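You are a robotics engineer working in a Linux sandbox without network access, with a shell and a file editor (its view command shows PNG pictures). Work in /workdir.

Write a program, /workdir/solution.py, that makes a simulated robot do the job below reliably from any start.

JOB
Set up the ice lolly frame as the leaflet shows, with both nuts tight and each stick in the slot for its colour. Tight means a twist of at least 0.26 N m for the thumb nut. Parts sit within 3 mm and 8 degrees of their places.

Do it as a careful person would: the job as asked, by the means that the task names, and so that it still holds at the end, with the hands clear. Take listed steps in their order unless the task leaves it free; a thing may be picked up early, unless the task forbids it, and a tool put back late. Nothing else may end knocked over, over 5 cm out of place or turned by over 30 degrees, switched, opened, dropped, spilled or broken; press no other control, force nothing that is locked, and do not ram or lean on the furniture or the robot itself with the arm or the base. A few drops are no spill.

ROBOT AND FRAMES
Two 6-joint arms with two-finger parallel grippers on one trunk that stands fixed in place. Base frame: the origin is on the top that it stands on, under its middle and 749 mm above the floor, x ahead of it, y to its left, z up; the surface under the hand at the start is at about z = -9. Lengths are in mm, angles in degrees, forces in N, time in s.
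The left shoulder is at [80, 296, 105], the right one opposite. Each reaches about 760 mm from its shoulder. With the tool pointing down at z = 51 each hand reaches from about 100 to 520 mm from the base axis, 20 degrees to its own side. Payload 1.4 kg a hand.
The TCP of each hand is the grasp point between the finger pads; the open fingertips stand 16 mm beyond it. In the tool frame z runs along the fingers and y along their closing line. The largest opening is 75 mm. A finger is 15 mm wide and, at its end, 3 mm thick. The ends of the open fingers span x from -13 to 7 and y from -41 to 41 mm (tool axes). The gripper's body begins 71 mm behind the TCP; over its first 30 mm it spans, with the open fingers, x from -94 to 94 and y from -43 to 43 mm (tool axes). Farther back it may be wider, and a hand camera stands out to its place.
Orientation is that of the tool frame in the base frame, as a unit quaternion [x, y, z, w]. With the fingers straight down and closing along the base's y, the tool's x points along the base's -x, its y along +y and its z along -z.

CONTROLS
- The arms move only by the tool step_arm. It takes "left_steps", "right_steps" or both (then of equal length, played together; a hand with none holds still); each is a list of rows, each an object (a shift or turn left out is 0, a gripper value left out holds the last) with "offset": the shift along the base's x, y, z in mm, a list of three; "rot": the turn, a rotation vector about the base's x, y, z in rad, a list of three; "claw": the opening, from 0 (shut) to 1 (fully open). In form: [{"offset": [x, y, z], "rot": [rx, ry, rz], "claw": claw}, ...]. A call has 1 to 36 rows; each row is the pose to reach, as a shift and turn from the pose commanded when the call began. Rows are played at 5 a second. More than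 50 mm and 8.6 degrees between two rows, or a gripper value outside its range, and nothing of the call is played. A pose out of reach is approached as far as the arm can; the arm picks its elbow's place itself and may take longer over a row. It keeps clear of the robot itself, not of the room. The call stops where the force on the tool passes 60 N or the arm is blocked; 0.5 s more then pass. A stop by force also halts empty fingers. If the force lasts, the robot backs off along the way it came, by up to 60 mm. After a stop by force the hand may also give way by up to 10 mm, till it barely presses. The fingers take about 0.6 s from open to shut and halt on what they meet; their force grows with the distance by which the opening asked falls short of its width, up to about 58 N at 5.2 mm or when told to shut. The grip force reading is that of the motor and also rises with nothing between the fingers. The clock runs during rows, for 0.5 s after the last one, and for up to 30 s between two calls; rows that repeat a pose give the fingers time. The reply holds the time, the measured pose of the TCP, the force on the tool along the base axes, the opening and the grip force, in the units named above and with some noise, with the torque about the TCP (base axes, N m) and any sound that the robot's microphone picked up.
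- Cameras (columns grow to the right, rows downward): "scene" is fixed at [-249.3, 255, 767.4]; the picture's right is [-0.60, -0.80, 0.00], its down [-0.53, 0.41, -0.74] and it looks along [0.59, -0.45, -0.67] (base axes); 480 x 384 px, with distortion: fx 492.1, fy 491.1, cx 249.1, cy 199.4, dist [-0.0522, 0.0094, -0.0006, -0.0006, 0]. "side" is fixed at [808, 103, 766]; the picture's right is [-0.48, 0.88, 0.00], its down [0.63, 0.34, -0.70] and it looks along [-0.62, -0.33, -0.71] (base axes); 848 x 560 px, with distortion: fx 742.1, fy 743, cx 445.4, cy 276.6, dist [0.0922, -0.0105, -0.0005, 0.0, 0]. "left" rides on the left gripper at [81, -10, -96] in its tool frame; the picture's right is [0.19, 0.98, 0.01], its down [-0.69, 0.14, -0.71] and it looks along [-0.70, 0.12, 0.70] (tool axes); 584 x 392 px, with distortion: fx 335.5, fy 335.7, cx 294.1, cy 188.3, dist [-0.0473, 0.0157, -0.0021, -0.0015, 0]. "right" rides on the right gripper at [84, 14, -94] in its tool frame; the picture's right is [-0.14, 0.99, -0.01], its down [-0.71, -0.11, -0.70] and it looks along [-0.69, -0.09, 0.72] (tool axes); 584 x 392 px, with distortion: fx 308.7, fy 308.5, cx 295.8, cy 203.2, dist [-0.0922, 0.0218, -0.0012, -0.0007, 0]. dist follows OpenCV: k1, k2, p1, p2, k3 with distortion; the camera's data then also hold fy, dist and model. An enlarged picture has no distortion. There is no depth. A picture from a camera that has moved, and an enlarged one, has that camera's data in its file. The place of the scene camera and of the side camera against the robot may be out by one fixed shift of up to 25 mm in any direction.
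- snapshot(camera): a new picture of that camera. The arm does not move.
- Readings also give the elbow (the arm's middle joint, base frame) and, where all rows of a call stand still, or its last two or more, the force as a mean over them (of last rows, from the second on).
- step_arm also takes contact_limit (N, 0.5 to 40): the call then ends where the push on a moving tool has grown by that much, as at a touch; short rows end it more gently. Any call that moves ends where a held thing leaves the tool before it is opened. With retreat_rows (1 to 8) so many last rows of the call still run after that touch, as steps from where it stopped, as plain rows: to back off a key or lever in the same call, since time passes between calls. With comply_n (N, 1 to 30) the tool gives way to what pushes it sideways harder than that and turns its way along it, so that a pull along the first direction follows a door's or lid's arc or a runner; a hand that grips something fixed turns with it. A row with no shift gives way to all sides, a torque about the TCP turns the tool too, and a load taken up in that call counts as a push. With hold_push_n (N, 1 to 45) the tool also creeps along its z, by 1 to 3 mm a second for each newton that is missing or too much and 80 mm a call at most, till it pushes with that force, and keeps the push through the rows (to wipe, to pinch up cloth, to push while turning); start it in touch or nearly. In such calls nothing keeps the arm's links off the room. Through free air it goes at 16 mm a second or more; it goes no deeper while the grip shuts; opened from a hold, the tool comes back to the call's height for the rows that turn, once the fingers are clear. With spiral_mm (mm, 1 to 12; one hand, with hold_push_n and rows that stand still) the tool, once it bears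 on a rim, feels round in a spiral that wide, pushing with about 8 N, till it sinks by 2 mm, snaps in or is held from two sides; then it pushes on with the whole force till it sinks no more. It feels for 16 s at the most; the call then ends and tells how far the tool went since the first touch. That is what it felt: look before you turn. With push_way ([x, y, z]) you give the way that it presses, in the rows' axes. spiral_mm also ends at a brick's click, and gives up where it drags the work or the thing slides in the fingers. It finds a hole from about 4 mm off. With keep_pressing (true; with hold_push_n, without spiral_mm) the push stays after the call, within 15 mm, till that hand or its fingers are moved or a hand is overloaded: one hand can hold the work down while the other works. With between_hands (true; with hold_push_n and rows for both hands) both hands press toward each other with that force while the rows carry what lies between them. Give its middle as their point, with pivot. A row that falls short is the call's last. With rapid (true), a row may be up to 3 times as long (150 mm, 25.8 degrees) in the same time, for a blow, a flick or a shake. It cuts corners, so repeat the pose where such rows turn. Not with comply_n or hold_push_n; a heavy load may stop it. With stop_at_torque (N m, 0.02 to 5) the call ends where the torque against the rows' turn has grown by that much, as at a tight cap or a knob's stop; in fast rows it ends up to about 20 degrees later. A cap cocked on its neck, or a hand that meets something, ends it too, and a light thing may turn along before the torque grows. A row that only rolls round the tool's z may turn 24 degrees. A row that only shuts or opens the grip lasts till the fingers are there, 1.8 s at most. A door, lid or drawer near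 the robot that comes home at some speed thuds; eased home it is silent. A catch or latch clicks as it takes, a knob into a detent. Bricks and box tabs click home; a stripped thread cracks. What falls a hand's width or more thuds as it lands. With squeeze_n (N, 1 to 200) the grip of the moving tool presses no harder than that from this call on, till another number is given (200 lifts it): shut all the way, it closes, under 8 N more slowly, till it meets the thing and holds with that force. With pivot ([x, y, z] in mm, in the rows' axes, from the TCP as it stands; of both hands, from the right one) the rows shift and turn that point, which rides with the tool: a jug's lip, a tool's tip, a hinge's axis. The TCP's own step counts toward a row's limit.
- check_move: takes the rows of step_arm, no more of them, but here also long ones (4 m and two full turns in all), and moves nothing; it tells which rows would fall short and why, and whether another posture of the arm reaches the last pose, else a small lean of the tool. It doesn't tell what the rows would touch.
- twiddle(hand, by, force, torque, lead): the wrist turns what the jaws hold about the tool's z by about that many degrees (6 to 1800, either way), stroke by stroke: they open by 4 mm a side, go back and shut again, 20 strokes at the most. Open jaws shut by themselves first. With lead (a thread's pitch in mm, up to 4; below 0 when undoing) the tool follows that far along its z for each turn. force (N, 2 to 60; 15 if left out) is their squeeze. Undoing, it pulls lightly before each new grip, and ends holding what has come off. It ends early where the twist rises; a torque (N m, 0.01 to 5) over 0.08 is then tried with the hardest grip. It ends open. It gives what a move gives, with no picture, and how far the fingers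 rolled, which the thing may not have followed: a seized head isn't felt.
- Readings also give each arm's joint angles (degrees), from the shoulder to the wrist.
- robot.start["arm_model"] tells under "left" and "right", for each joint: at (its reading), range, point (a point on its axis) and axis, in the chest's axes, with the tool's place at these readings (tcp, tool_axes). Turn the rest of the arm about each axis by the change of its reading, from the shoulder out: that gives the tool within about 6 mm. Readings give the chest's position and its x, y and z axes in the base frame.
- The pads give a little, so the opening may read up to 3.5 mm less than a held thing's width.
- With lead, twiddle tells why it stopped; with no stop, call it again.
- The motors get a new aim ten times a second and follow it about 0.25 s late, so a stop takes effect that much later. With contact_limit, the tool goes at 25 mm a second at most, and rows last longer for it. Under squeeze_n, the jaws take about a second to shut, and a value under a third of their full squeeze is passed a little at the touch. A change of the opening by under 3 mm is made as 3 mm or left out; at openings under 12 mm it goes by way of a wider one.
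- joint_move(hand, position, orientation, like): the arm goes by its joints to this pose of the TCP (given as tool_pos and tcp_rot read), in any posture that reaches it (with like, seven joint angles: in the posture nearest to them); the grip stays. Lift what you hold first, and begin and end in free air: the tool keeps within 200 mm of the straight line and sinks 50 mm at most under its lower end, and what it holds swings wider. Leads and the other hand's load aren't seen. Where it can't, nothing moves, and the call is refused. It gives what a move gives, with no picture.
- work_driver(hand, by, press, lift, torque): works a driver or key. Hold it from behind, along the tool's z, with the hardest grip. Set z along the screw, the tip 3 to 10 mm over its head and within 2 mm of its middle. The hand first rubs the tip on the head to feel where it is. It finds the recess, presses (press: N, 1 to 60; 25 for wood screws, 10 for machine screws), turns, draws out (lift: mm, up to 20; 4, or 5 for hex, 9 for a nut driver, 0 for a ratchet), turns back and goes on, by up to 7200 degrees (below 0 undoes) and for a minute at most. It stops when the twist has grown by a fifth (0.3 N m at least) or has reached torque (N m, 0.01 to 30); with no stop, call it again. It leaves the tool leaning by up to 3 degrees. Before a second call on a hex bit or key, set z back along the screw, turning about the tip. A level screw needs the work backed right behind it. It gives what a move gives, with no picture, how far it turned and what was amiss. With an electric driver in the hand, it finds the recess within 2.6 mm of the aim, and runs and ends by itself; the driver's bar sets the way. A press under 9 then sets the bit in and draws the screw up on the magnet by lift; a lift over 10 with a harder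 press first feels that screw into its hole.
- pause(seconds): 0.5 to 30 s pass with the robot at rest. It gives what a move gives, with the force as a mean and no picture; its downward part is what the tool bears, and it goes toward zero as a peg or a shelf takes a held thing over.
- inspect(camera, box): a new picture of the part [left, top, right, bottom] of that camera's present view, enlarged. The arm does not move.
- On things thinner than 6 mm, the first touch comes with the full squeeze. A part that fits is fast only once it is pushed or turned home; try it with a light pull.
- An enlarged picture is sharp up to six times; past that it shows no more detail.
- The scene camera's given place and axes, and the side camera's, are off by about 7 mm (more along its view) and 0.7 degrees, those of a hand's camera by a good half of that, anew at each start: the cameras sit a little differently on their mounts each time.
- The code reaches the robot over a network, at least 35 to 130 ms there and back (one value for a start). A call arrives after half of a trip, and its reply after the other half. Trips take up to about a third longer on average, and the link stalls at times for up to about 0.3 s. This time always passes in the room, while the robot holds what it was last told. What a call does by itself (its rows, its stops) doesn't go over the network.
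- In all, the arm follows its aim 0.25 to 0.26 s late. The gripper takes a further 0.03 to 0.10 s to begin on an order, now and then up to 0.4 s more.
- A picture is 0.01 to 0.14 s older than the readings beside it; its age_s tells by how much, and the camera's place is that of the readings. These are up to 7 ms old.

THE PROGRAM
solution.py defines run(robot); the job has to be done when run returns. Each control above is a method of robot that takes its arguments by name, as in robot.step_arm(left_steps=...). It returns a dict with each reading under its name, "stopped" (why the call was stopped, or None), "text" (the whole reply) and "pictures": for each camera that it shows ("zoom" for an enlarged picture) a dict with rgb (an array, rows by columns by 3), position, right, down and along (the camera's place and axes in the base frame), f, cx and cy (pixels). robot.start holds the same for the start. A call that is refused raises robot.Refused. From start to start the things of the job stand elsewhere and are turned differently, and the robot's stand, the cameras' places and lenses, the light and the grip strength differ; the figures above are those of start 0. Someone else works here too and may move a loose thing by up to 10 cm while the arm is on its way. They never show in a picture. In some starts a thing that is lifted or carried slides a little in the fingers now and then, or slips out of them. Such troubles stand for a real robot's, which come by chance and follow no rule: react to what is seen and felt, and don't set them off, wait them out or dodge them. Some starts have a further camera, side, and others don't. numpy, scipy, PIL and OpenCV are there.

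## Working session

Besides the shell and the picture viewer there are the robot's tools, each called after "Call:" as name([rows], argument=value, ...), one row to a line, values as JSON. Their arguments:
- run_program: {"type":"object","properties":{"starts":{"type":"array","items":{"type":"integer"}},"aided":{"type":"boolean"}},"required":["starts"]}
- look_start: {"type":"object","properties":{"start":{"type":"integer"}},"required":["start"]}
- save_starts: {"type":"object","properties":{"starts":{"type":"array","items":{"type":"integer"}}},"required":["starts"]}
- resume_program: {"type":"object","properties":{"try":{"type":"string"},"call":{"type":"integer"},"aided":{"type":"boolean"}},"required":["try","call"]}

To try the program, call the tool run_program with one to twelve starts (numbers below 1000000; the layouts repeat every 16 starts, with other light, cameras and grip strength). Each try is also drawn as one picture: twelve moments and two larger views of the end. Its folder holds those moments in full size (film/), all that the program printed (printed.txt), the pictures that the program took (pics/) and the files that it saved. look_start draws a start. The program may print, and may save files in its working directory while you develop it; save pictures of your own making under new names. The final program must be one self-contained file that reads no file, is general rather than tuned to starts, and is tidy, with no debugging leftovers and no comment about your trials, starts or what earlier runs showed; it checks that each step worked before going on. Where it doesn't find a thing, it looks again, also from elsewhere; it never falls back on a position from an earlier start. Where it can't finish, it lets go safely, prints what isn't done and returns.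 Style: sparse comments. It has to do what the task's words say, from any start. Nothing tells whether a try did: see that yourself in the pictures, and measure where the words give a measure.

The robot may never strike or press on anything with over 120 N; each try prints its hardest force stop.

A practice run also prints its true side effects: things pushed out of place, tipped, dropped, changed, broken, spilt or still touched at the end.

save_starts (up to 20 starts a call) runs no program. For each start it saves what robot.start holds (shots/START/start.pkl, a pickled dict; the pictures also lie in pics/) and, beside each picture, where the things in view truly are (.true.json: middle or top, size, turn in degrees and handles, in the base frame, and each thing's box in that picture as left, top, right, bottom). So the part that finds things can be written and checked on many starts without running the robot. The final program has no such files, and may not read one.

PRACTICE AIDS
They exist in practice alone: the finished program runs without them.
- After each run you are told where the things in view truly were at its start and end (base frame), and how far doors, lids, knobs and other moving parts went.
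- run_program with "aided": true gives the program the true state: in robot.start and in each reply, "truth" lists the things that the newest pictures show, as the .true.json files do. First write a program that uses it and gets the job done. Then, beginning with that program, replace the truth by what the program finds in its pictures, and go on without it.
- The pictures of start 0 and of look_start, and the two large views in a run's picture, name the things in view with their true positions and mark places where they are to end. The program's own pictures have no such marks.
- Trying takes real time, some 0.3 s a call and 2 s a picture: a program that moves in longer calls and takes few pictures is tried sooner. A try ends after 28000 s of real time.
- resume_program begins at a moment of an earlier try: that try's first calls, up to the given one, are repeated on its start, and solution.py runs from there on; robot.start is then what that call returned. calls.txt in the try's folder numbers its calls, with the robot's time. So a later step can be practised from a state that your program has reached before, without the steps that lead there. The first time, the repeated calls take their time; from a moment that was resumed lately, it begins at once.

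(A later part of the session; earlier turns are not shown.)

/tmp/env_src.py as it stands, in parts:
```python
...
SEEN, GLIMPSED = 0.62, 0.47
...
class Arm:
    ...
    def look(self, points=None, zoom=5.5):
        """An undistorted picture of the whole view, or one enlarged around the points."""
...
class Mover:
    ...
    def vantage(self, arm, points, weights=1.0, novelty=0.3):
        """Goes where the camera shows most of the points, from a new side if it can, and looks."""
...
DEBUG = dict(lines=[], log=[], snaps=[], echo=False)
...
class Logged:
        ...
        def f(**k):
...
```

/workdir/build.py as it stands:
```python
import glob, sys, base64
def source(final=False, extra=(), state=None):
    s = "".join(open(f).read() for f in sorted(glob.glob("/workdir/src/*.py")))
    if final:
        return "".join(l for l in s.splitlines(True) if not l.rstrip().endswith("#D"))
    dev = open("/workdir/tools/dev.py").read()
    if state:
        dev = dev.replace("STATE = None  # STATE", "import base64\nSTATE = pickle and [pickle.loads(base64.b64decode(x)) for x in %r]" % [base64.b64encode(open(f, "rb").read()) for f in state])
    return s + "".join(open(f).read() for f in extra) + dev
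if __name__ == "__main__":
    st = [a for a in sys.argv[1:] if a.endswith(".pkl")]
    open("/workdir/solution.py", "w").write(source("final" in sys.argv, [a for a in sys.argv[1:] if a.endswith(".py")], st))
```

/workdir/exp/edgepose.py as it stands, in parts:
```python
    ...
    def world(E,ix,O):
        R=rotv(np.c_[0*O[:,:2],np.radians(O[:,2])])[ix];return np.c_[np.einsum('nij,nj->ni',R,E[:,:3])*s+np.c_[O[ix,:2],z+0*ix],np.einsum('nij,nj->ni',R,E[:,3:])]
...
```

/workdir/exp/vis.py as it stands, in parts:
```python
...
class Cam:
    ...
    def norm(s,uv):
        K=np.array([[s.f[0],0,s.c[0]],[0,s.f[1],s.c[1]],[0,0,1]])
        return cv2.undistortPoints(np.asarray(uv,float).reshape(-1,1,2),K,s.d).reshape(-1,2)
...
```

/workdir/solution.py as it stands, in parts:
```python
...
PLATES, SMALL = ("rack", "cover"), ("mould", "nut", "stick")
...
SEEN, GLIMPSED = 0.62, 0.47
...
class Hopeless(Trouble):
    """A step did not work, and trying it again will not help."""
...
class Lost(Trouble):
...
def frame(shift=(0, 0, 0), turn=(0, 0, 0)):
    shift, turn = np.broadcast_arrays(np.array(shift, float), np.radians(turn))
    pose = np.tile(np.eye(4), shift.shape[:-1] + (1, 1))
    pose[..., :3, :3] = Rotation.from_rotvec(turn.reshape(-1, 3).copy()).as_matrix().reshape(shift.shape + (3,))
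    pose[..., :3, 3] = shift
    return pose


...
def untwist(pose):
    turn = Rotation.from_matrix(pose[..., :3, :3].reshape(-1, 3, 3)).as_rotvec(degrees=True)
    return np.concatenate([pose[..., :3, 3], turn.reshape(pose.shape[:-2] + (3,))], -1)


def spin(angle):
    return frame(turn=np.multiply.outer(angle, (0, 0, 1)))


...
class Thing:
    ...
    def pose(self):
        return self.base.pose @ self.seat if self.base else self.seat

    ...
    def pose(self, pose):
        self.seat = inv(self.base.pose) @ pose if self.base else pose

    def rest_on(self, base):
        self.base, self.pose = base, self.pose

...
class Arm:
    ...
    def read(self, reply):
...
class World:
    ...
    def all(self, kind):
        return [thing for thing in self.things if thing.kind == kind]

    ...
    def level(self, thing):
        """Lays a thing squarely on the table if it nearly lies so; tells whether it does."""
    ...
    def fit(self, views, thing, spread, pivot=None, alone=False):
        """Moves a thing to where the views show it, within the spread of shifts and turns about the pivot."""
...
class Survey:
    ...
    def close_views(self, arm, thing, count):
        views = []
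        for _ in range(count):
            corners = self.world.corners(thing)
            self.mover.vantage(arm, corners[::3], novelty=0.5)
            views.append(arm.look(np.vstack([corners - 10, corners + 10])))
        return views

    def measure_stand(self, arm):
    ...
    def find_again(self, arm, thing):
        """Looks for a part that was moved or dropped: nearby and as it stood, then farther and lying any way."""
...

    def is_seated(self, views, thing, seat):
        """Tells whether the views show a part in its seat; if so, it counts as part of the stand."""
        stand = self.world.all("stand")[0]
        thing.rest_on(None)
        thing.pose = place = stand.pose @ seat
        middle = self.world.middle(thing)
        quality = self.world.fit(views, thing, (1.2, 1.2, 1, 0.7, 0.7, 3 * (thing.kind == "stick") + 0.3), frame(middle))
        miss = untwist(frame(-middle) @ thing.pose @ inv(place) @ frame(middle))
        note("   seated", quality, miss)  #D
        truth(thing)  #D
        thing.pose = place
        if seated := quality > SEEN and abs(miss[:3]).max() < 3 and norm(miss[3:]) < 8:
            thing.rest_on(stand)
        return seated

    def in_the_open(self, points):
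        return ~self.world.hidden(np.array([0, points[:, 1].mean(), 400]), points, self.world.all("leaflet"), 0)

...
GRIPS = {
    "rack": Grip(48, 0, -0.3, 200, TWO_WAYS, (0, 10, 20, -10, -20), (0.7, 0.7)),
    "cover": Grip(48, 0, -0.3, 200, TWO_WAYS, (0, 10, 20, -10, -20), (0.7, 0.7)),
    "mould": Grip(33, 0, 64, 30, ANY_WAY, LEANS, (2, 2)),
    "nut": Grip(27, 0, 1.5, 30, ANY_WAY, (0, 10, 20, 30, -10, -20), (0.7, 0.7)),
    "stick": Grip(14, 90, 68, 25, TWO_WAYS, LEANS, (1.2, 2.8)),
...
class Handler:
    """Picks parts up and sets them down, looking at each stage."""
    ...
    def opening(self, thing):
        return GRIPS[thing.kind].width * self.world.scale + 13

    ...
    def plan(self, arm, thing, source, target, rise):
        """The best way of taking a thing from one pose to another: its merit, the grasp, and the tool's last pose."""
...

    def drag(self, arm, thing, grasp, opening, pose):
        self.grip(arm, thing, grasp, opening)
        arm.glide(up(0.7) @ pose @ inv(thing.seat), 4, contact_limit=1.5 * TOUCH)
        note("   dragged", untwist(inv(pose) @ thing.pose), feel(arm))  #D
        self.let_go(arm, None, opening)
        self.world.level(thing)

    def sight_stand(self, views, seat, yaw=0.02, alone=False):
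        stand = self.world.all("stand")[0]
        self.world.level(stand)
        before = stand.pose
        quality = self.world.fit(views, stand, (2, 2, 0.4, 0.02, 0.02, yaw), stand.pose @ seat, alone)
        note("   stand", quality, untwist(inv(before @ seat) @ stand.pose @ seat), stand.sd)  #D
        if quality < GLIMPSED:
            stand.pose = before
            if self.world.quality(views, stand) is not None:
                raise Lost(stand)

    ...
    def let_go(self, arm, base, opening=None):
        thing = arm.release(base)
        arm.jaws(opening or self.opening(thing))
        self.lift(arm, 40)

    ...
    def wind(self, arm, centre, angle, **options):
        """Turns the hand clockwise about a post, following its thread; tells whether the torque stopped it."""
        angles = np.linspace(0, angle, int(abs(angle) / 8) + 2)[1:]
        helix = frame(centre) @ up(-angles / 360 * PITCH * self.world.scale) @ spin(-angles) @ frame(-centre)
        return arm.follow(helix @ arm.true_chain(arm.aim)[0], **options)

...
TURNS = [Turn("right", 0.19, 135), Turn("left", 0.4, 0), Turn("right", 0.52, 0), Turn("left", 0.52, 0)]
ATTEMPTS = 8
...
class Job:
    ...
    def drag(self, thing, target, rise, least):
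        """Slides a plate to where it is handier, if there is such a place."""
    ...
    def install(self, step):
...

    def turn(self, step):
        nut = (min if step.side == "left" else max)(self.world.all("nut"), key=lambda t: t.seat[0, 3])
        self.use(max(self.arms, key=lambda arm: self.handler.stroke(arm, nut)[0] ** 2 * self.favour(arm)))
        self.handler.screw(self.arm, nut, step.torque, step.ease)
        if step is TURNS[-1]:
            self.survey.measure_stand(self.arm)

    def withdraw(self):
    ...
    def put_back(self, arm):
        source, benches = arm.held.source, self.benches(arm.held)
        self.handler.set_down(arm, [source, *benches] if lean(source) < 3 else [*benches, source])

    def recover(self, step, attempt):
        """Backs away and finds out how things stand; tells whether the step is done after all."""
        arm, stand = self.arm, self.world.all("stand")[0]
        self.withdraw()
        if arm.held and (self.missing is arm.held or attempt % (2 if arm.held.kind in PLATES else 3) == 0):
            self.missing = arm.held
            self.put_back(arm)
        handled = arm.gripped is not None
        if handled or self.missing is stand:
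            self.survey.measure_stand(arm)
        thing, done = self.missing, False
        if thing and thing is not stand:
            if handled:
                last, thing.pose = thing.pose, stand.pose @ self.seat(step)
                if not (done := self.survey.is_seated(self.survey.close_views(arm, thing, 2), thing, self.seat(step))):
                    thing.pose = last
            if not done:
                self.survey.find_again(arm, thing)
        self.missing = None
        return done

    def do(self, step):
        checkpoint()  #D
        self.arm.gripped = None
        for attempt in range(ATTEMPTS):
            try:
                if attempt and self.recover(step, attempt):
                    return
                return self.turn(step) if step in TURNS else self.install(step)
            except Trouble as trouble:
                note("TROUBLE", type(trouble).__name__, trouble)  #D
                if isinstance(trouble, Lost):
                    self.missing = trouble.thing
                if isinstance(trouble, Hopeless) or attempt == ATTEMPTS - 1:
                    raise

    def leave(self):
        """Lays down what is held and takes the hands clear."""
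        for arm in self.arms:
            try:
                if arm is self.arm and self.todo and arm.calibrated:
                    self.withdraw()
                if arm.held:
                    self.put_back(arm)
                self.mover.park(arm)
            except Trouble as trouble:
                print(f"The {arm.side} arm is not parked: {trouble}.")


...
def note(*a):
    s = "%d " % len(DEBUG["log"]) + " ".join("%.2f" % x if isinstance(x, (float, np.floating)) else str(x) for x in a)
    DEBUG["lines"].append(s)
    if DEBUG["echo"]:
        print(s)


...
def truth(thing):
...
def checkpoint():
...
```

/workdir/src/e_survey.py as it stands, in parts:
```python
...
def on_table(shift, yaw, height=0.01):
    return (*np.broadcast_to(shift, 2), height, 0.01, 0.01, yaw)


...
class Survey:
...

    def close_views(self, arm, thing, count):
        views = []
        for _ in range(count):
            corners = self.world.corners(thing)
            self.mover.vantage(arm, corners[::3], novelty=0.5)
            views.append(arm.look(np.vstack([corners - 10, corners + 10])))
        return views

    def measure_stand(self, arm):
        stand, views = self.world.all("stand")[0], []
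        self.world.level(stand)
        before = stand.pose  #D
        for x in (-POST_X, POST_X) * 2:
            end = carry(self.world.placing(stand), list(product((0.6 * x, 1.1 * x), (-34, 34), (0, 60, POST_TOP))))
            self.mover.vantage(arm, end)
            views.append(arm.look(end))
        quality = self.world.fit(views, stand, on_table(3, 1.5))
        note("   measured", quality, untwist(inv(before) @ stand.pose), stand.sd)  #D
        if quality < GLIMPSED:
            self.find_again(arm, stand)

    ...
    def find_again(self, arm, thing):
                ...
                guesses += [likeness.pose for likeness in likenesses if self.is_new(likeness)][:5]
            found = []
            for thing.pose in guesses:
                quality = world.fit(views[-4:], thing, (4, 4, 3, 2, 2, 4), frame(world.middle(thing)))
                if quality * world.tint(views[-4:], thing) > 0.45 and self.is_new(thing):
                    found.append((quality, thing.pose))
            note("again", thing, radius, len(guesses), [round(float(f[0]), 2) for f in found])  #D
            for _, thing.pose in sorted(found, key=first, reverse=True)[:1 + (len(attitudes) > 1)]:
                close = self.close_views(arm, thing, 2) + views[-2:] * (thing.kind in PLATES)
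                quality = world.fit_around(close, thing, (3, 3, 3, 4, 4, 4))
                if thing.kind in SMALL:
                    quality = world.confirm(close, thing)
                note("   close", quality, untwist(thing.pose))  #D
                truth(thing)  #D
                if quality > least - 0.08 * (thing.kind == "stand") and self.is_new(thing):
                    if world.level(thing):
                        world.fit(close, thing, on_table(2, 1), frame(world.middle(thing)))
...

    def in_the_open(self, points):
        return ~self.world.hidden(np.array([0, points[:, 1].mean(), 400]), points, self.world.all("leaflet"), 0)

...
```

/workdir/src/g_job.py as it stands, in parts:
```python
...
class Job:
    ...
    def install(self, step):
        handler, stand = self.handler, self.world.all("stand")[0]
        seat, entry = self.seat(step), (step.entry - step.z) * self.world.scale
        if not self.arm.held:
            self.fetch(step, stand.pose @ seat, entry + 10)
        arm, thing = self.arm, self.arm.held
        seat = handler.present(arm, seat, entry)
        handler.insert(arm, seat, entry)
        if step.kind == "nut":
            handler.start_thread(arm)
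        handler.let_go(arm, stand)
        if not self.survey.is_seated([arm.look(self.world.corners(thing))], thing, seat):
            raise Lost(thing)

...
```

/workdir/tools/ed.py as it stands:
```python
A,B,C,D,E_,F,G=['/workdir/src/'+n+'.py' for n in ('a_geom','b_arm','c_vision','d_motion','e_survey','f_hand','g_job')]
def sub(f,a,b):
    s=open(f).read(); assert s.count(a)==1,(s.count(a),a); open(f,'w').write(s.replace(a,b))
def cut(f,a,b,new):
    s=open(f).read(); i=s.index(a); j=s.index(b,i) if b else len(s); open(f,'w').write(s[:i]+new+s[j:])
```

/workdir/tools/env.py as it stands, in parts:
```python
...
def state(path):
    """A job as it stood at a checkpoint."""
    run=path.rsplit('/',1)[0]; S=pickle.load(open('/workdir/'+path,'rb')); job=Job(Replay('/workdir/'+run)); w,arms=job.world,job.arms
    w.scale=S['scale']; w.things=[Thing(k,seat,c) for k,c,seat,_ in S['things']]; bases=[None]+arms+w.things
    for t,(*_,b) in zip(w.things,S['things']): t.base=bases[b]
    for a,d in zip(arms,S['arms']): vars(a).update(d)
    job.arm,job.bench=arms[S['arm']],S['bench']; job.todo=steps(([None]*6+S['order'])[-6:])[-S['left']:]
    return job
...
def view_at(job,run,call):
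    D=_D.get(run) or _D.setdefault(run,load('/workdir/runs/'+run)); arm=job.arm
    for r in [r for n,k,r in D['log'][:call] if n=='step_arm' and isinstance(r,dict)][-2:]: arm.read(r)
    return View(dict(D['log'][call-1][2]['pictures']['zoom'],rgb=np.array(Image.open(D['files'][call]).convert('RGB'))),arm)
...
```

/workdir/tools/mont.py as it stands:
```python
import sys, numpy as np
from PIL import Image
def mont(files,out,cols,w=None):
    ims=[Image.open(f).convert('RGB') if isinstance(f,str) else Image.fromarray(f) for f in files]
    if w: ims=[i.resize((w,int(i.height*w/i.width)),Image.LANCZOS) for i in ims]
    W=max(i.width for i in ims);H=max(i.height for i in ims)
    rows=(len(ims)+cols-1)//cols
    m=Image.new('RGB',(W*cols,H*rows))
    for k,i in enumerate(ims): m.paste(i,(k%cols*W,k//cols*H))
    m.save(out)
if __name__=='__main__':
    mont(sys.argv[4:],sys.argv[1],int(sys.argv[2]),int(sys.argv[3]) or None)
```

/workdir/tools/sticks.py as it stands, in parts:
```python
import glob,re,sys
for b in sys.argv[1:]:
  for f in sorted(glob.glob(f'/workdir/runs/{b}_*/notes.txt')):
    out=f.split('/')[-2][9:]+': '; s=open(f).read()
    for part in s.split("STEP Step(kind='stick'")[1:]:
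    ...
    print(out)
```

```bash
cd /workdir; ls runs/027_start110 | grep -v state_ | head -30; python3 tools/sticks.py 018 019 020 021 022 023 027 | grep -o 'y-\?[0-9]* T-\?[0-9]*' | sort | uniq -c | sort -k1 -n -r; cat tools/dev.py; cat tools/env.py
```

```text
calls.txt
film
film.png
log.pkl
notes.txt
pics
printed.txt
solution.py
     78 y0 T0
     13 y0 T1
      9 y1 T1
      7 y2 T2
      6 y1 T0
      6 y0 T-1
      5 y-2 T0
      4 y1 T2
      3 y-1 T0
      2 y0 T19
      2 y-4 T-4
      2 y-2 T1
      2 y-1 T1
      2 y-1 T-1
      1 y6 T6
      1 y4 T0
      1 y4 T-31
      1 y3 T35
      1 y3 T0
      1 y2 T3
      1 y2 T1
      1 y2 T-2
      1 y1 T41
      1 y0 T3
      1 y0 T-9
      1 y0 T-60
      1 y0 T-39
      1 y-4 T1
      1 y-4 T-1
      1 y-3 T10
      1 y-2 T-2
      1 y-2 T-14
      1 y-1 T49
      1 y-1 T-80
      1 y- T0


import pickle, time, traceback, sys
np.set_printoptions(precision=2, suppress=True, linewidth=250)
DEBUG = dict(lines=[], log=[], snaps=[], echo=False)


def note(*a):
    s = "%d " % len(DEBUG["log"]) + " ".join("%.2f" % x if isinstance(x, (float, np.floating)) else str(x) for x in a)
    DEBUG["lines"].append(s)
    if DEBUG["echo"]:
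        print(s)


def report():
    w = DEBUG["world"]
    note("scale", "%.4f" % w.scale, w.scale * 312)
    for t in w.things:
        note("  at", t, untwist(t.pose))
    for a in DEBUG["arms"]:
        note("  cal", a.side, a.errors[:36])


def feel(arm):
    r = arm.reply
    return np.r_[r.get(f"{arm.side}_mean force", r[f"{arm.side}_ft_force"]), r[f"{arm.side}_ft_torque"]]


def truth(thing):
    r = DEBUG["log"][-1][2]
    c = [t for t in r.get("truth", []) if t["name"].endswith(thing.kind)]
    st = [t for t in r.get("truth", []) if t["name"].endswith("stand")]
    if c:
        mid = DEBUG["world"].corners(thing)
        mid = (mid.min(0) + mid.max(0)) / 2
        t = min(c, key=lambda t: norm(t["centre"] - mid))
        note("      TRUE", t["name"], t["centre"], t["yaw"], "tilt", t["tilt"], t["foot_top_z"], "off", (t["centre"] - mid).round(1), "stand", [(t["centre"], t["yaw"]) for t in st])


def checkpoint():
    w, arms = DEBUG["world"], DEBUG["arms"]
    bases = [None] + arms + w.things
    state = dict(scale=w.scale, things=[(t.kind, t.colour, t.seat, bases.index(t.base)) for t in w.things],
                 arms=[{k: getattr(a, k) for k in ("errors", "calibrated", "aim", "play", "q", "mount", "width", "gripped")} for a in arms],
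                 start=dict(next((r for n, k, r in DEBUG["log"][::-1] if n == "step_arm" and isinstance(r, dict)), DEBUG["start"]), arm_model=DEBUG["start"]["arm_model"]),
                 extra={k: v for k, v in vars(w).items() if k in ("clutter", "vacant")}, order=[s.colour for s in DEBUG["job"].todo[-6:]], left=len(DEBUG["job"].todo), bench=DEBUG["job"].bench, arm=arms.index(DEBUG["job"].arm))
    if not DEBUG["echo"]:
        state["call"] = len(DEBUG["log"]) + (STATE["call"] if STATE else 0)
        pickle.dump(state, open("state_%d.pkl" % state["call"], "wb"))
        note("CHECKPOINT", state["call"])


STATE = None  # STATE


def restore():
    if STATE is None:
        return False
    w, arms = DEBUG["world"], DEBUG["arms"]
    w.scale = STATE["scale"]
    vars(w).update(STATE["extra"])
    job = DEBUG["job"]
    job.arm, job.bench = arms[STATE["arm"]], STATE.get("bench", frame((210, -185, 0), (0, 0, -80)))
    job.todo = steps(([None] * 6 + STATE["order"])[-6:])[-STATE.get("left", 20 - STATE.get("done", sum(t[3] > 0 for t in STATE["things"]))):]
    w.things = [Thing(k, seat, c) for k, c, seat, _ in STATE["things"]]
    bases = [None] + arms + w.things
    for t, (*_, b) in zip(w.things, STATE["things"]):
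        t.base = bases[b]
        if t.base in arms:
            t.base.held = t
    for a, d in zip(arms, STATE["arms"]):
        vars(a).update(d)
        a.width = 0
        DEBUG["mover"].blanks[a] = a.look()
        a.width = d["width"]
    return True


class Logged:
    def __init__(s, robot):
        s.r, s.start, s.Refused = robot, STATE["start"] if STATE else robot.start, robot.Refused
        DEBUG["start"] = s.start

    def __getattr__(s, n):
        def f(**k):
            try:
                r = getattr(s.r, n)(**k)
            except s.Refused as e:
                DEBUG["log"].append((n, k, str(e)))
                note("REFUSED", n, str(e))
                raise
            q = dict(r, pictures={c: {a: b for a, b in p.items() if a != "rgb"} for c, p in r["pictures"].items()})
            DEBUG["log"].append((n, k, q))
            for l in r["text"].split("\n"):
                if any(w in l for w in ("sound", "hear", "thud", "crack", "microphone", "click")):
                    note("SOUND", l[:100])
            return r
        return f


_view_init, _fit = View.__init__, World.fit


def _init(self, picture, arm):
    _view_init(self, picture, arm)
    self.call = len(DEBUG["log"])


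def _fit2(self, views, thing, *a, **k):
    q = _fit(self, views, thing, *a, **k)
    for v in views:
        e = self.outline(v, thing)
        DEBUG["snaps"].append((v.call, len(DEBUG["log"]), str(thing), q, np.float32(v.project(e[:, :3])[0]), np.float16(v.agreement(e, 2))))
    return q


View.__init__, World.fit, _run = _init, _fit2, run


def run(robot):
    global STATE
    if isinstance(STATE, list):
        STATE = min(STATE, key=lambda s: abs(s["start"]["t"] - robot.start["t"]) + norm(np.subtract(s["start"]["right_tool_pos"], robot.start["right_tool_pos"])))
    t0, c0 = time.time(), time.process_time()
    try:
        _run(Logged(robot))
    except Exception:
        note(traceback.format_exc())
        print("EXC", traceback.format_exc().splitlines()[-1][:200])
    finally:
        note("real", time.time() - t0, "cpu", time.process_time() - c0)
        if not DEBUG["echo"]:
            open("notes.txt", "w").write("\n".join(DEBUG["lines"]) + "\n")
            start = dict(robot.start, pictures={c: {a: b for a, b in p.items() if a != "rgb"} for c, p in robot.start["pictures"].items()})
            pickle.dump(dict(start=start, log=DEBUG["log"], snaps=DEBUG["snaps"]), open("log.pkl", "wb"))
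import sys; sys.path.append('/workdir/tools'); sys.path.append('/workdir')
from replay import *
from mont import mont
import build, time
G={'__name__':'sol'}; open('/tmp/env_src.py','w').write(build.source()); exec(compile(build.source(),'/tmp/env_src.py','exec'),G); G['DEBUG']['echo']=True
globals().update({k:v for k,v in G.items() if k!='__name__'})
def setup(run='runs/007_start0'):
    robot=Replay('/workdir/'+run); world, arms = World(), [Arm(robot, side) for side in ("left", "right")]
    return world,arms,Mover(world,arms)
def state(path):
    """A job as it stood at a checkpoint."""
    run=path.rsplit('/',1)[0]; S=pickle.load(open('/workdir/'+path,'rb')); job=Job(Replay('/workdir/'+run)); w,arms=job.world,job.arms
    w.scale=S['scale']; w.things=[Thing(k,seat,c) for k,c,seat,_ in S['things']]; bases=[None]+arms+w.things
    for t,(*_,b) in zip(w.things,S['things']): t.base=bases[b]
    for a,d in zip(arms,S['arms']): vars(a).update(d)
    job.arm,job.bench=arms[S['arm']],S['bench']; job.todo=steps(([None]*6+S['order'])[-6:])[-S['left']:]
    return job
_D={}
def view_at(job,run,call):
    D=_D.get(run) or _D.setdefault(run,load('/workdir/runs/'+run)); arm=job.arm
    for r in [r for n,k,r in D['log'][:call] if n=='step_arm' and isinstance(r,dict)][-2:]: arm.read(r)
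    return View(dict(D['log'][call-1][2]['pictures']['zoom'],rgb=np.array(Image.open(D['files'][call]).convert('RGB'))),arm)
def state_before(run,call):
    return state(f'runs/{run}/state_%d.pkl'%max(s for f in glob.glob(f'/workdir/runs/{run}/state_*.pkl') if (s:=int(f.split('_')[-1][:-4]))<call))
```

```bash
cd /workdir; for b in 018 019 020 021 022 023; do echo $b; python3 tools/sticks.py $b | grep -E 'T-?[0-9][0-9]|T-9' | cut -c1-260; done
```

```text
018
019
020
22:  | t20 a1 s0 q.96 y0 T0/0 | t20 a6 s1 q.97 y0 T0/0 | t20 a0 s0 q.27 y3 T35/91 | t20 a0 s0 q.33 y-3 T10/90 | t-1 a0 s0 q- y-  | t-1 a0 s0 q- y-  | t20 a3 s0 q.96 y0 T0/0 | t20 a0 s0 q.09 y-1 T49/90 | t-1 a0 s0 q- y- 
25:  | t30 a1 s0 q.97 y2 T2/0 | t20 a0 s0 q.09 y0 T-9/2 | t20 a7 s1 q.96 y0 T0/0 | t20 a1 s1 q.93 y1 T1/0 | t20 a1 s0 q.92 y-2 T0/0 | t20 a0 s0 q.17 y-2 T-14/99 | t-1 a0 s0 q- y- 
26:  | t30 a0 s0 q.44 y0 T-60/90 | t30 a1 s0 q.97 y0 T1/0 | t20 a0 s0 q.08 y2 T-2/0 | t20 a1 s0 q.90 y-2 T1/0 | t20 a1 s0 q.92 y0 T1/0 | t20 a0 s0 q.13 y0 T-39/100 | t-1 a0 s0 q- y- 
27:  | t20 a0 s0 q.18 y4 T-31/94 | t20 a1 s0 q.94 y0 T0/0 | t20 a2 s0 q.92 y0 T-1/0 | t20 a1 s0 q.95 y0 T0/0 | t20 a0 s0 q.12 y0 T-1/0 | t10 a1 s0 q.98 y0 T0/0
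29:  | t40 a0 s0 q.15 y1 T41/0 | t20 a1 s0 q.93 y0 T0/0 | t20 a3 s0 q.91 y-2 T0/0 | t30 a3 s0 q.95 y1 T1/0 | t20 a1 s0 q.93 y0 T0/0 | t10 a2 s0 q.96 y0 T1/0
30:  | t30 a0 s0 q.09 y4 T0/0 | t20 a0 s0 q.08 y-1 T-80/91 | t20 a1 s0 q.96 y0 T1/0 | t20 a0 s0 q.22 y0 T19/89 | t20 a0 s0 q.12 y0 T19/89 | t-1 a0 s0 q- y-  | t-1 a0 s0 q- y-  | t20 a0 s0 q- y- T0/2
021
022
023
```

```bash
cd /workdir; cat tools/ed.py; cat exp/one.py; grep -n "occupant\|def square" src/*.py; ls runs/027_start110 runs/027_start103 | grep state_ | tr '\n' ' '
```

```text
A,B,C,D,E_,F,G=['/workdir/src/'+n+'.py' for n in ('a_geom','b_arm','c_vision','d_motion','e_survey','f_hand','g_job')]
def sub(f,a,b):
    s=open(f).read(); assert s.count(a)==1,(s.count(a),a); open(f,'w').write(s.replace(a,b))
def cut(f,a,b,new):
    s=open(f).read(); i=s.index(a); j=s.index(b,i) if b else len(s); open(f,'w').write(s[:i]+new+s[j:])


# ---- practice only: stop after the first step
_do1 = Job.do
def _do_one(self, step):
    _do1(self, step)
    del self.todo[1:]
Job.do = _do_one
state_106.pkl state_129.pkl state_153.pkl state_175.pkl state_198.pkl state_221.pkl state_260.pkl state_287.pkl state_312.pkl state_396.pkl state_493.pkl state_526.pkl state_56.pkl state_569.pkl state_606.pkl state_655.pkl state_681.pkl state_704.pkl state_754.pkl state_83.pkl state_106.pkl state_128.pkl state_150.pkl state_173.pkl state_196.pkl state_218.pkl state_245.pkl state_270.pkl state_295.pkl state_370.pkl state_45.pkl state_464.pkl state_508.pkl state_542.pkl state_566.pkl state_589.pkl state_612.pkl state_646.pkl state_670.pkl state_84.pkl 
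```

```bash
cd /workdir; rm -rf /tmp/src_bak2; cp -r src /tmp/src_bak2; cat > /tmp/e1.py <<'EOF'
import sys; sys.path.append('/workdir/tools')
from ed import *
sub(F,'''            if self.world.quality(views, stand) is not None:
                raise Lost(stand)''','''            if quality:
                raise Lost(stand)''')
sub(F,'''    def drag(self, arm, thing, grasp, opening, pose):
        self.grip''','''    def drag(self, arm, thing, grasp, opening, pose):
        base = thing.base
        self.grip''')
sub(F,"        self.let_go(arm, None, opening)\n        self.world.level(thing)","        self.let_go(arm, base, opening)\n        self.world.level(thing)")
cut(E_,"    def is_seated(","    def in_the_open",'''    def is_seated(self, views, thing, seat):
        """Tells whether the views show a part in its seat; if so, it counts as part of the stand."""
        stand, swivels = self.world.all("stand")[0], thing.kind == "stick"
        thing.rest_on(None)
        thing.pose = place = stand.pose @ seat
        middle = self.world.middle(thing)
        quality = self.world.fit(views, thing, (1.2, 1.2, 1, 0.7, 0.7, 0.3 + 5 * swivels), frame(middle))
        miss = untwist(frame(-middle) @ thing.pose @ inv(place) @ frame(middle))
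        note("   seated", quality, miss)  #D
        truth(thing)  #D
        thing.pose = place @ spin(miss[5] * swivels)
        if seated := quality > SEEN and abs(miss[:3]).max() < 3 and norm(miss[3:5]) < 8:
            thing.rest_on(stand)
        return seated

''')
sub(G,'''    def turn(self, step):''','''    def occupant(self, step):
        seated = [thing for thing in self.world.all(step.kind) if thing.base is self.world.all("stand")[0]]
        return next((thing for thing in seated if abs((thing.seat - self.seat(step))[0, 3]) < 15), None)

    def square(self, thing):
        """Turns a part back that has swivelled in its seat."""
        arm, handler, stand = self.arm, self.handler, thing.base
        seats = frame(thing.seat[:3, 3]) @ spin(GRIPS[thing.kind].turns)
        seat = seats[(seats[:, :3, 0] @ thing.seat[:3, 0]).argmax()]

        def skew():
            return abs(untwist(inv(seat) @ thing.seat)[5])

        if thing.kind != "stick" or skew() < 3:
            return
        for allowed in (4, 5, 6, 7):
            if not self.survey.is_seated(self.survey.close_views(arm, thing, 2), thing, seat):
                raise Lost(thing)
            if skew() < allowed:
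                return
            merit, grasp, _ = handler.plan(arm, thing, thing.pose, stand.pose @ seat, 45)
            if merit:
                handler.drag(arm, thing, grasp, handler.opening(thing), stand.pose @ seat)
        raise Hopeless(f"the {thing} stays askew in its slot")

    def turn(self, step):''')
cut(G,"    def recover(","    def leave(",'''    def recover(self, step, attempt):
        """Backs away and finds out how things stand."""
        arm, stand = self.arm, self.world.all("stand")[0]
        self.withdraw()
        if arm.held and (self.missing is arm.held or attempt % (2 if arm.held.kind in PLATES else 3) == 0):
            self.missing = arm.held
            self.put_back(arm)
        handled, thing = arm.gripped is not None, self.missing
        if handled or thing is stand:
            self.survey.measure_stand(arm)
        if thing and thing is not stand:
            last, thing.pose = thing.pose, stand.pose @ self.seat(step)
            if not (handled and self.survey.is_seated(self.survey.close_views(arm, thing, 2), thing, self.seat(step))):
                thing.pose = last
                self.survey.find_again(arm, thing)
        self.missing = None

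    def do(self, step):
        checkpoint()  #D
        self.arm.gripped = None
        for attempt in range(ATTEMPTS):
            try:
                if attempt:
                    self.recover(step, attempt)
                if step in TURNS:
                    return self.turn(step)
                if not self.occupant(step):
                    self.install(step)
                return self.square(self.occupant(step))
            except Trouble as trouble:
                note("TROUBLE", type(trouble).__name__, trouble)  #D
                if isinstance(trouble, Lost):
                    self.missing = trouble.thing
                if isinstance(trouble, Hopeless) or attempt == ATTEMPTS - 1:
                    raise

''')
EOF
python3 /tmp/e1.py && cat > exp/skew.py <<'EOF'


# ---- practice only: let each stick go askew once
_let_go, _skews = Handler.let_go, [9, -12, 7, -6, 15, -9]
def _let_go2(self, arm, base, opening=None):
    if arm.held.kind == "stick" and opening is None and base:
        self.wind(arm, arm.held.pose[:3, 3], _skews.pop())
    _let_go(self, arm, base, opening)
Handler.let_go = _let_go2
EOF
python3 build.py runs/027_start110/state_542.pkl exp/skew.py && python3 -c "import ast;ast.parse(open('solution.py').read())"; head -3 runs/027_start110/calls.txt
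```

```text
1 0.1 s snapshot
2 0.2 s snapshot
3 2.6 s step_arm
```

Call:
resume_program(try="027_start110", call=542, aided=true)

```text
start 110: the program ran to its end; ended at 1324 s after 265 calls; force stops 0; side effects: none; picture: runs/034_start110/film.png
truly, at the start (base frame, mm): mould stand middle [315.0, -221.0, 55.0], turned -91.0 degrees; mould rack middle [221.0, -234.0, 1.0], turned -92.0 degrees; slotted cover middle [413.0, -195.0, 1.0], turned -89.0 degrees; lolly mould middle [81.0, -84.0, 36.0], turned -110.0 degrees; green stick middle [286.0, -443.0, 54.0], turned -91.0 degrees; lolly mould middle [163.0, -17.0, 36.0], turned -86.0 degrees; yellow stick middle [354.0, -444.0, 54.0], turned -91.0 degrees; lolly mould middle [225.0, -29.0, 36.0], turned -76.0 degrees; red stick middle [216.0, -442.0, 54.0], turned -91.0 degrees; lolly mould middle [279.0, 60.0, 36.0], turned -93.0 degrees; red stick middle [249.0, -442.0, 54.0], turned -91.0 degrees; lolly mould middle [287.0, -1.0, 36.0], turned -89.0 degrees; yellow stick middle [391.0, -445.0, 54.0], turned -91.0 degrees; lolly mould middle [389.0, 43.0, 36.0], turned -80.0 degrees; green stick middle [321.0, -444.0, 54.0], turned -91.0 degrees; thumb nut middle [121.0, -438.0, 4.0], turned -92.0 degrees
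truly, at the end (base frame, mm): mould stand middle [313.0, -222.0, 55.0], turned -91.0 degrees; mould rack middle [313.0, -222.0, 67.0], turned -91.0 degrees; slotted cover middle [314.0, -222.0, 95.0], turned -91.0 degrees; lolly mould middle [311.0, -329.0, 50.0], turned -119.0 degrees; green stick middle [315.0, -114.0, 87.0], turned -91.0 degrees; lolly mould middle [311.0, -286.0, 50.0], turned -91.0 degrees; yellow stick middle [313.0, -287.0, 87.0], turned -93.0 degrees; lolly mould middle [312.0, -244.0, 50.0], turned -76.0 degrees; red stick middle [313.0, -243.0, 87.0], turned -90.0 degrees; lolly mould middle [313.0, -158.0, 50.0], turned -91.0 degrees; red stick middle [314.0, -200.0, 87.0], turned -91.0 degrees; lolly mould middle [312.0, -201.0, 50.0], turned -100.0 degrees; yellow stick middle [315.0, -157.0, 87.0], turned -91.0 degrees; lolly mould middle [314.0, -115.0, 50.0], turned -68.0 degrees; green stick middle [312.0, -330.0, 87.0], turned -90.0 degrees; thumb nut middle [316.0, -75.0, 108.0], turned 169.0 degrees
The frame is set up.
```

```bash
cd /workdir; grep -E "STEP|seated|TRUE|TROUBLE|dragged|shut" runs/034_start110/notes.txt | cut -c1-150
```

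```text
4 STEP Step(kind='stick', colour='green', x=np.float64(-105.0), z=39, entry=101) [0.0, 0.49, 0.0, 0.46]
12    shut 13.60 [-0.61  0.38  1.02  0.12 -0.08 -0.44] [ 0.05 -0.09  0.37  0.02 -0.02  0.  ]
29    seated 0.96 [ 0.7  -0.13 -1.19 -0.07  0.61  6.23]
29       TRUE green stick [315.0, -114.0, 87.0] -85.00 tilt 0 [36.0, 139.0] off [-2.5 -3.4 -3. ] stand [([313.0, -222.0, 55.0], -91.0)]
35    seated 0.69 [ 0.93 -0.45  1.47 -0.62  0.85  5.25]
35       TRUE green stick [315.0, -114.0, 87.0] -85.00 tilt 0 [36.0, 139.0] off [-2.8 -3.2 -5.7] stand [([313.0, -222.0, 55.0], -91.0)]
42    shut 13.90 [ 0.42 -0.12 -0.74  0.45  0.24  0.11] [ 0.05 -0.27  0.55  0.01  0.05  0.01]
43    dragged [-0.55  0.38  0.92 -0.19  0.33  0.71] [-1.2  -0.7  -0.7   0.04 -0.07  0.04]
51    seated 0.76 [-0.94 -2.08  1.09 -0.33  0.32 -1.46]
51       TRUE green stick [315.0, -114.0, 87.0] -91.00 tilt 0 [36.0, 139.0] off [-0.8 -1.5 -5.3] stand [([313.0, -222.0, 55.0], -91.0)]
51 STEP Step(kind='stick', colour='yellow', x=np.float64(-63.0), z=39, entry=101) [0.0, 0.52, 0.0, 0.53]
59    shut 13.60 [ 0.61  0.55 -0.47  0.17  0.06 -0.2 ] [ 0.54 -0.25  0.32  0.    0.05 -0.01]
76    seated 0.96 [ 0.75 -1.27 -0.63  0.08  0.25 -5.16]
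76       TRUE yellow stick [315.0, -157.0, 87.0] -96.00 tilt 0 [36.0, 139.0] off [-2.  -1.8 -3.5] stand [([313.0, -222.0, 55.0], -91.0)]
82    seated 0.91 [ 0.5  -1.76  0.03 -0.06  0.24 -5.59]
82       TRUE yellow stick [315.0, -157.0, 87.0] -96.00 tilt 0 [36.0, 139.0] off [-1.7 -1.4 -4.2] stand [([313.0, -222.0, 55.0], -91.0)]
90    shut 13.90 [ 0.06 -0.26  0.13  0.39  0.09 -0.16] [-1.18 -0.83  0.15  0.03 -0.06 -0.01]
91    dragged [ 0.19  0.45  0.37 -0.01  0.14  0.48] [-2.9  -2.9  -0.1   0.05 -0.08 -0.02]
99    seated 0.78 [-0.79 -4.95  2.36 -0.13 -0.13 -1.39]
99       TRUE yellow stick [315.0, -157.0, 87.0] -91.00 tilt 0 [36.0, 139.0] off [-0.4  1.8 -6.5] stand [([313.0, -222.0, 55.0], -91.0)]
99 TROUBLE Lost the yellow stick is not where it should be
119    seated 0.79 [ 1.58  1.01 -0.52  0.01  0.17 -0.08]
119       TRUE yellow stick [315.0, -157.0, 87.0] -91.00 tilt 0 [36.0, 139.0] off [-2.4 -2.6 -3.7] stand [([313.0, -222.0, 55.0], -91.0)]
119 STEP Step(kind='stick', colour='red', x=np.float64(-21.0), z=39, entry=101) [0.0, 0.54, 0.0, 0.55]
127    shut 13.90 [ 0.21  0.37 -0.19 -0.1  -0.04 -0.13] [ 0.13 -0.01  0.44  0.01 -0.01  0.02]
144    seated 0.95 [ 1.38  0.15 -1.2   0.18  0.66  6.43]
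144       TRUE red stick [314.0, -200.0, 87.0] -84.00 tilt 0 [36.0, 139.0] off [-3.1 -2.7 -2.8] stand [([313.0, -222.0, 55.0], -91.0)]
150    seated 0.89 [-0.34 -1.07 -0.02  0.29 -0.13  7.18]
150       TRUE red stick [314.0, -200.0, 87.0] -84.00 tilt 0 [36.0, 139.0] off [-1.3 -1.4 -4. ] stand [([313.0, -222.0, 55.0], -91.0)]
157    shut 13.60 [ 0.02 -0.21 -0.02  0.17  0.11 -0.02] [-0.08 -0.18 -0.12 -0.02  0.    0.  ]
158    dragged [ 0.79 -0.59  0.61 -0.2  -0.22  0.37] [-2.2  -0.9  -1.2   0.05  0.    0.  ]
166    seated 0.87 [ 1.44 -0.66 -3.    0.51  0.33  2.11]
166       TRUE red stick [314.0, -200.0, 87.0] -91.00 tilt 0 [36.0, 139.0] off [-3.1 -1.8 -1. ] stand [([313.0, -222.0, 55.0], -91.0)]
166 STEP Step(kind='stick', colour='red', x=np.float64(21.0), z=39, entry=101) [0.0, 0.6]
174    shut 13.60 [-0.41  0.17 -0.11 -0.11  0.11 -0.05] [-0.04 -0.1  -0.02  0.02 -0.01  0.02]
191    seated 0.95 [ 0.97 -0.08 -1.16  0.03  0.27 -5.66]
191       TRUE red stick [313.0, -243.0, 87.0] -97.00 tilt 0 [36.0, 139.0] off [-2.9 -2.8 -3.3] stand [([313.0, -222.0, 55.0], -91.0)]
197    seated 0.85 [-0.58 -1.84  0.82 -0.33 -0.15 -5.96]
197       TRUE red stick [313.0, -243.0, 87.0] -97.00 tilt 0 [36.0, 139.0] off [-1.3 -1.1 -5.3] stand [([313.0, -222.0, 55.0], -91.0)]
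205    shut 13.60 [-0.55  0.15 -0.52  0.02 -0.08 -0.4 ] [-0.39 -0.12  0.37  0.03 -0.05 -0.01]
206    dragged [-0.15  0.07  0.63  0.2   0.44  0.5 ] [-1.8  -0.6   0.3  -0.05 -0.01 -0.04]
214    seated 0.95 [ 0.6   0.09 -2.34  0.38 -0.09 -0.49]
214       TRUE red stick [313.0, -243.0, 87.0] -90.00 tilt 0 [36.0, 139.0] off [-2.4 -2.9 -2.2] stand [([313.0, -222.0, 55.0], -91.0)]
214 STEP Step(kind='stick', colour='yellow', x=np.float64(63.0), z=39, entry=101) [0.0, 0.54]
223    shut 13.90 [-0.24  1.18  0.57  0.06 -0.01 -0.39] [-0.52  0.02  0.03  0.02 -0.03  0.02]
239    seated 0.96 [ 0.97 -1.38 -1.44  0.18  0.3  -2.08]
239       TRUE yellow stick [313.0, -287.0, 87.0] -93.00 tilt 0 [36.0, 139.0] off [-2.6 -2.6 -3. ] stand [([313.0, -222.0, 55.0], -91.0)]
239 STEP Step(kind='stick', colour='green', x=np.float64(105.0), z=39, entry=101) [0.0, 0.52]
247    shut 13.60 [-0.33  0.43 -0.26  0.04 -0.05 -0.26] [ 0.01 -0.04 -0.01  0.02  0.03  0.02]
264    seated 0.96 [0.2  0.81 0.11 0.07 0.47 1.15]
264       TRUE green stick [312.0, -330.0, 87.0] -90.00 tilt 0 [36.0, 139.0] off [-3.3 -3.2 -2.9] stand [([313.0, -222.0, 55.0], -91.0)]
```

View /workdir/runs/034_start110/film.png

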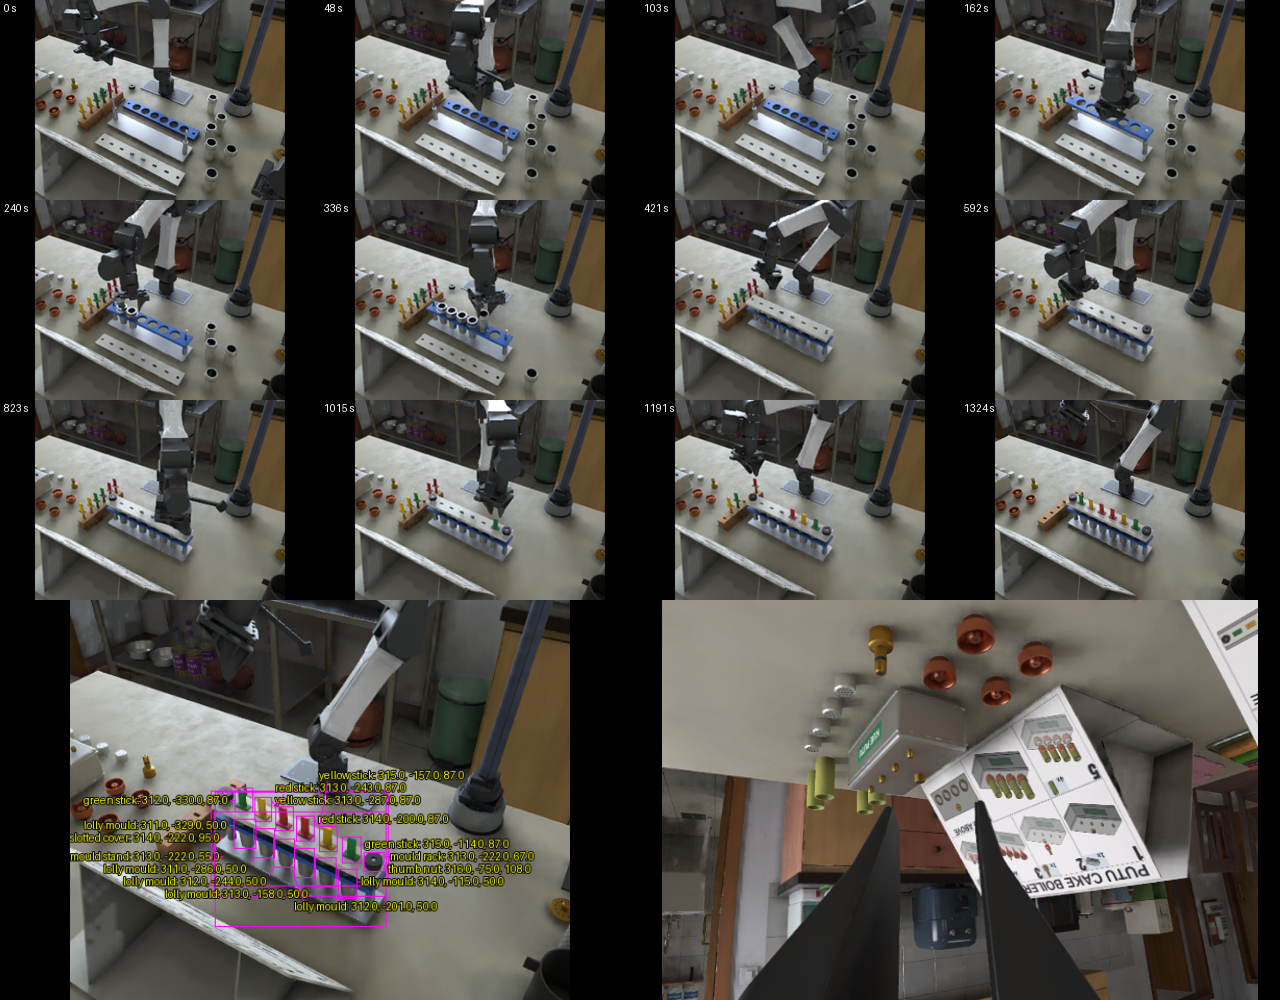

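```bash
cd /workdir; export OMP_NUM_THREADS=1; ls runs/034_start110 | grep state_ | tr '\n' ' '; cat > /tmp/t.py <<'EOF'
exec(open('/workdir/tools/env.py').read())
DEBUG['log'].append((0,0,{}))
run='034_start110'
sts=sorted(int(f.split('_')[-1][:-4]) for f in glob.glob(f'/workdir/runs/{run}/state_*.pkl'))
for c in (35,51,82,99,119,150,166,197,214):
    job=state(f'runs/{run}/state_%d.pkl'%max(s for s in sts if s-542<c-5))
    w=job.world; stand=w.all('stand')[0]; step=job.todo[0]
    t=[t for t in w.all('stick') if not t.base and t.colour==step.colour][0]
    t.pose=stand.pose@job.seat(step)
    views=[view_at(job,run,k) for k in (c-3,c)]
    print(c); job.survey.is_seated(views,t,job.seat(step)); t.rest_on(None)
    for v in views:
        b=stand.pose; q=w.fit([v],stand,on_table(2,0.01,2)); print('      reg',round(q,2),(stand.pose-b)[:3,3])
        if q>GLIMPSED: v.pose=b@inv(stand.pose)@v.pose
        stand.pose=b
    job.survey.is_seated(views,t,job.seat(step))
EOF
python3 /tmp/t.py 2>&1 | tail -50
```

```text
state_546.pkl state_593.pkl state_661.pkl state_708.pkl state_756.pkl state_781.pkl 35
1    seated 0.62 [ 0.5   1.62 -2.22  0.28 -0.12  5.66]
      reg 0.75 [-0.43  1.37 -1.42]
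      reg 0.7 [ 0.2  -0.48 -0.1 ]
1    seated 0.79 [ 0.24 -0.38 -0.05  0.1   0.2   4.94]
51
1    seated 0.76 [-1.64 -0.35  1.1  -0.38  0.3  -1.28]
      reg 0.69 [-0.89 -0.47  3.43]
      reg 0.73 [-0.59  0.72 -0.24]
1    seated 0.93 [ 0.18  0.29 -0.63  0.25  0.02 -0.23]
82
1    seated 0.90 [ 0.61 -2.13  0.06 -0.04  0.25 -5.57]
      reg 0.88 [ 0.71 -1.09  0.56]
      reg 0.81 [ 0.69 -1.86  1.26]
1    seated 0.94 [ 0.09  0.05  0.13 -0.23  0.25 -5.7 ]
99
1    seated 0.89 [ 0.02 -2.42  0.04 -0.1  -0.06 -0.67]
      reg 0.73 [ 0.23  0.32 -2.24]
      reg 0.73 [-0.13  1.3  -0.48]
1    seated 0.88 [ 1.25  0.47 -2.15  0.02 -0.17  0.06]
119
1    seated 0.79 [ 1.27 -0.97 -0.5   0.02  0.16  0.03]
      reg 0.96 [-0.72 -0.59 -0.91]
      reg 0.67 [ 1.17 -0.38 -0.77]
1    seated 0.90 [ 0.73 -0.22 -0.55 -0.14  0.66  0.79]
150
1    seated 0.92 [ 0.13 -0.13 -0.21  0.21 -0.35  7.92]
      reg 0.62 [ 0.29 -0.2  -0.42]
      reg 0.8 [ 0.57 -0.44  0.2 ]
1    seated 0.93 [-0.03  0.03 -0.04  0.02 -0.16  6.72]
166
1    seated 0.85 [ 2.15  0.34 -2.49  0.55 -0.45  0.81]
      reg 0.65 [ 0.25  0.17 -0.61]
      reg 0.79 [ 0.71 -0.02  0.53]
1    seated 0.80 [ 1.52  0.21 -3.15  0.55 -0.47  2.5 ]
197
1    seated 0.79 [-1.46 -1.79  2.1  -0.27 -0.09 -7.93]
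      reg 0.88 [ 0.28 -0.14 -1.06]
      reg 0.78 [-0.06 -2.18 -0.07]
1    seated 0.96 [ 0.2  -0.3  -0.58 -0.19  0.32 -5.74]
214
1    seated 0.95 [ 0.38  0.52 -1.85  0.43 -0.12 -0.44]
      reg 0.7 [-0.17  0.04 -0.9 ]
      reg 0.83 [-0.17 -0.14  0.13]
1    seated 0.94 [-0.2  -0.25 -0.23  0.17 -0.19 -0.46]
```

```bash
cd /workdir; cat > /tmp/e2.py <<'EOF'
import sys; sys.path.append('/workdir/tools')
from ed import *
cut(E_,"    def close_views(","    def measure_stand",'''    def close_views(self, arm, thing, margin):
        corners, views = self.world.corners(thing), []
        for _ in range(2):
            self.mover.vantage(arm, corners[::3], novelty=0.5)
            views.append(arm.look(np.vstack([corners - margin, corners + margin])))
        return views

''')
sub(E_,"self.close_views(arm, thing, 2) + views","self.close_views(arm, thing, 10) + views")
sub(E_,"def is_seated(self, views, thing, seat):","def is_seated(self, views, thing, seat, within=3):")
sub(E_,"abs(miss[:3]).max() < 3 and","abs(miss[:3]).max() < within and")
sub(E_,"0.3 + 5 * swivels","0.3 + 4 * swivels")
sub(E_,"    def in_the_open(",'''    def find_in_seat(self, arm, thing, seat):
        """Tells whether a part is in its seat, by two views that are each set right by how they show the stand."""
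        stand, last = self.world.all("stand")[0], thing.pose
        thing.rest_on(None)
        thing.pose = stand.pose @ seat
        views, known = self.close_views(arm, thing, 25), stand.pose
        for view in views:
            if self.world.fit([view], stand, on_table(2, 0.01, 2)) > SEEN:
                view.pose = known @ inv(stand.pose) @ view.pose
            stand.pose = known
        if not (seated := self.is_seated(views, thing, seat, 4.5)):
            thing.pose = last
        return seated

    def in_the_open(''')
cut(G,"        if not self.survey.is_seated([arm.look(self.world.corners(thing))], thing, seat):","    def occupant",'''        for skew in (5, 6, 7, 8):
            if not self.survey.is_seated([arm.look(self.world.corners(thing))], thing, seat):
                raise Lost(thing)
            if abs(untwist(inv(seat) @ thing.seat)[5]) < skew:
                return
            handler.drag(arm, thing, inv(arm.gripped), handler.opening(thing), stand.pose @ seat)
        raise Hopeless(f"the {thing} stays askew in its seat")

''')
cut(G,"    def square(","    def turn(","")
cut(G,"        if thing and thing is not stand:\n","        self.missing = None\n",'''        if thing and thing is not stand and not (handled and self.survey.find_in_seat(arm, thing, self.seat(step))):
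            self.survey.find_again(arm, thing)
''')
sub(G,'''                if step in TURNS:
                    return self.turn(step)
                if not self.occupant(step):
                    self.install(step)
                return self.square(self.occupant(step))
''','''                if step in TURNS:
                    self.turn(step)
                elif not self.is_filled(step):
                    self.install(step)
                return
''')
cut(G,"    def occupant(","    def turn(",'''    def is_filled(self, step):
        stand = self.world.all("stand")[0]
        return any(t.base is stand and abs((t.seat - self.seat(step))[0, 3]) < 15 for t in self.world.all(step.kind))

''')
EOF
python3 /tmp/e2.py && grep -n "close_views" src/*.py tools/*.py exp/*.py; python3 build.py runs/027_start110/state_542.pkl exp/skew.py; python3 tools/lint.py | tail -30
```

```text
src/e_survey.py:171:    def close_views(self, arm, thing, margin):
src/e_survey.py:225:                close = self.close_views(arm, thing, 10) + views[-2:] * (thing.kind in PLATES)
src/e_survey.py:258:        views, known = self.close_views(arm, thing, 25), stand.pose
never used []
unknown attrs []
1920 lines; long: [954, 1376, 1558, 1566, 1782]
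```

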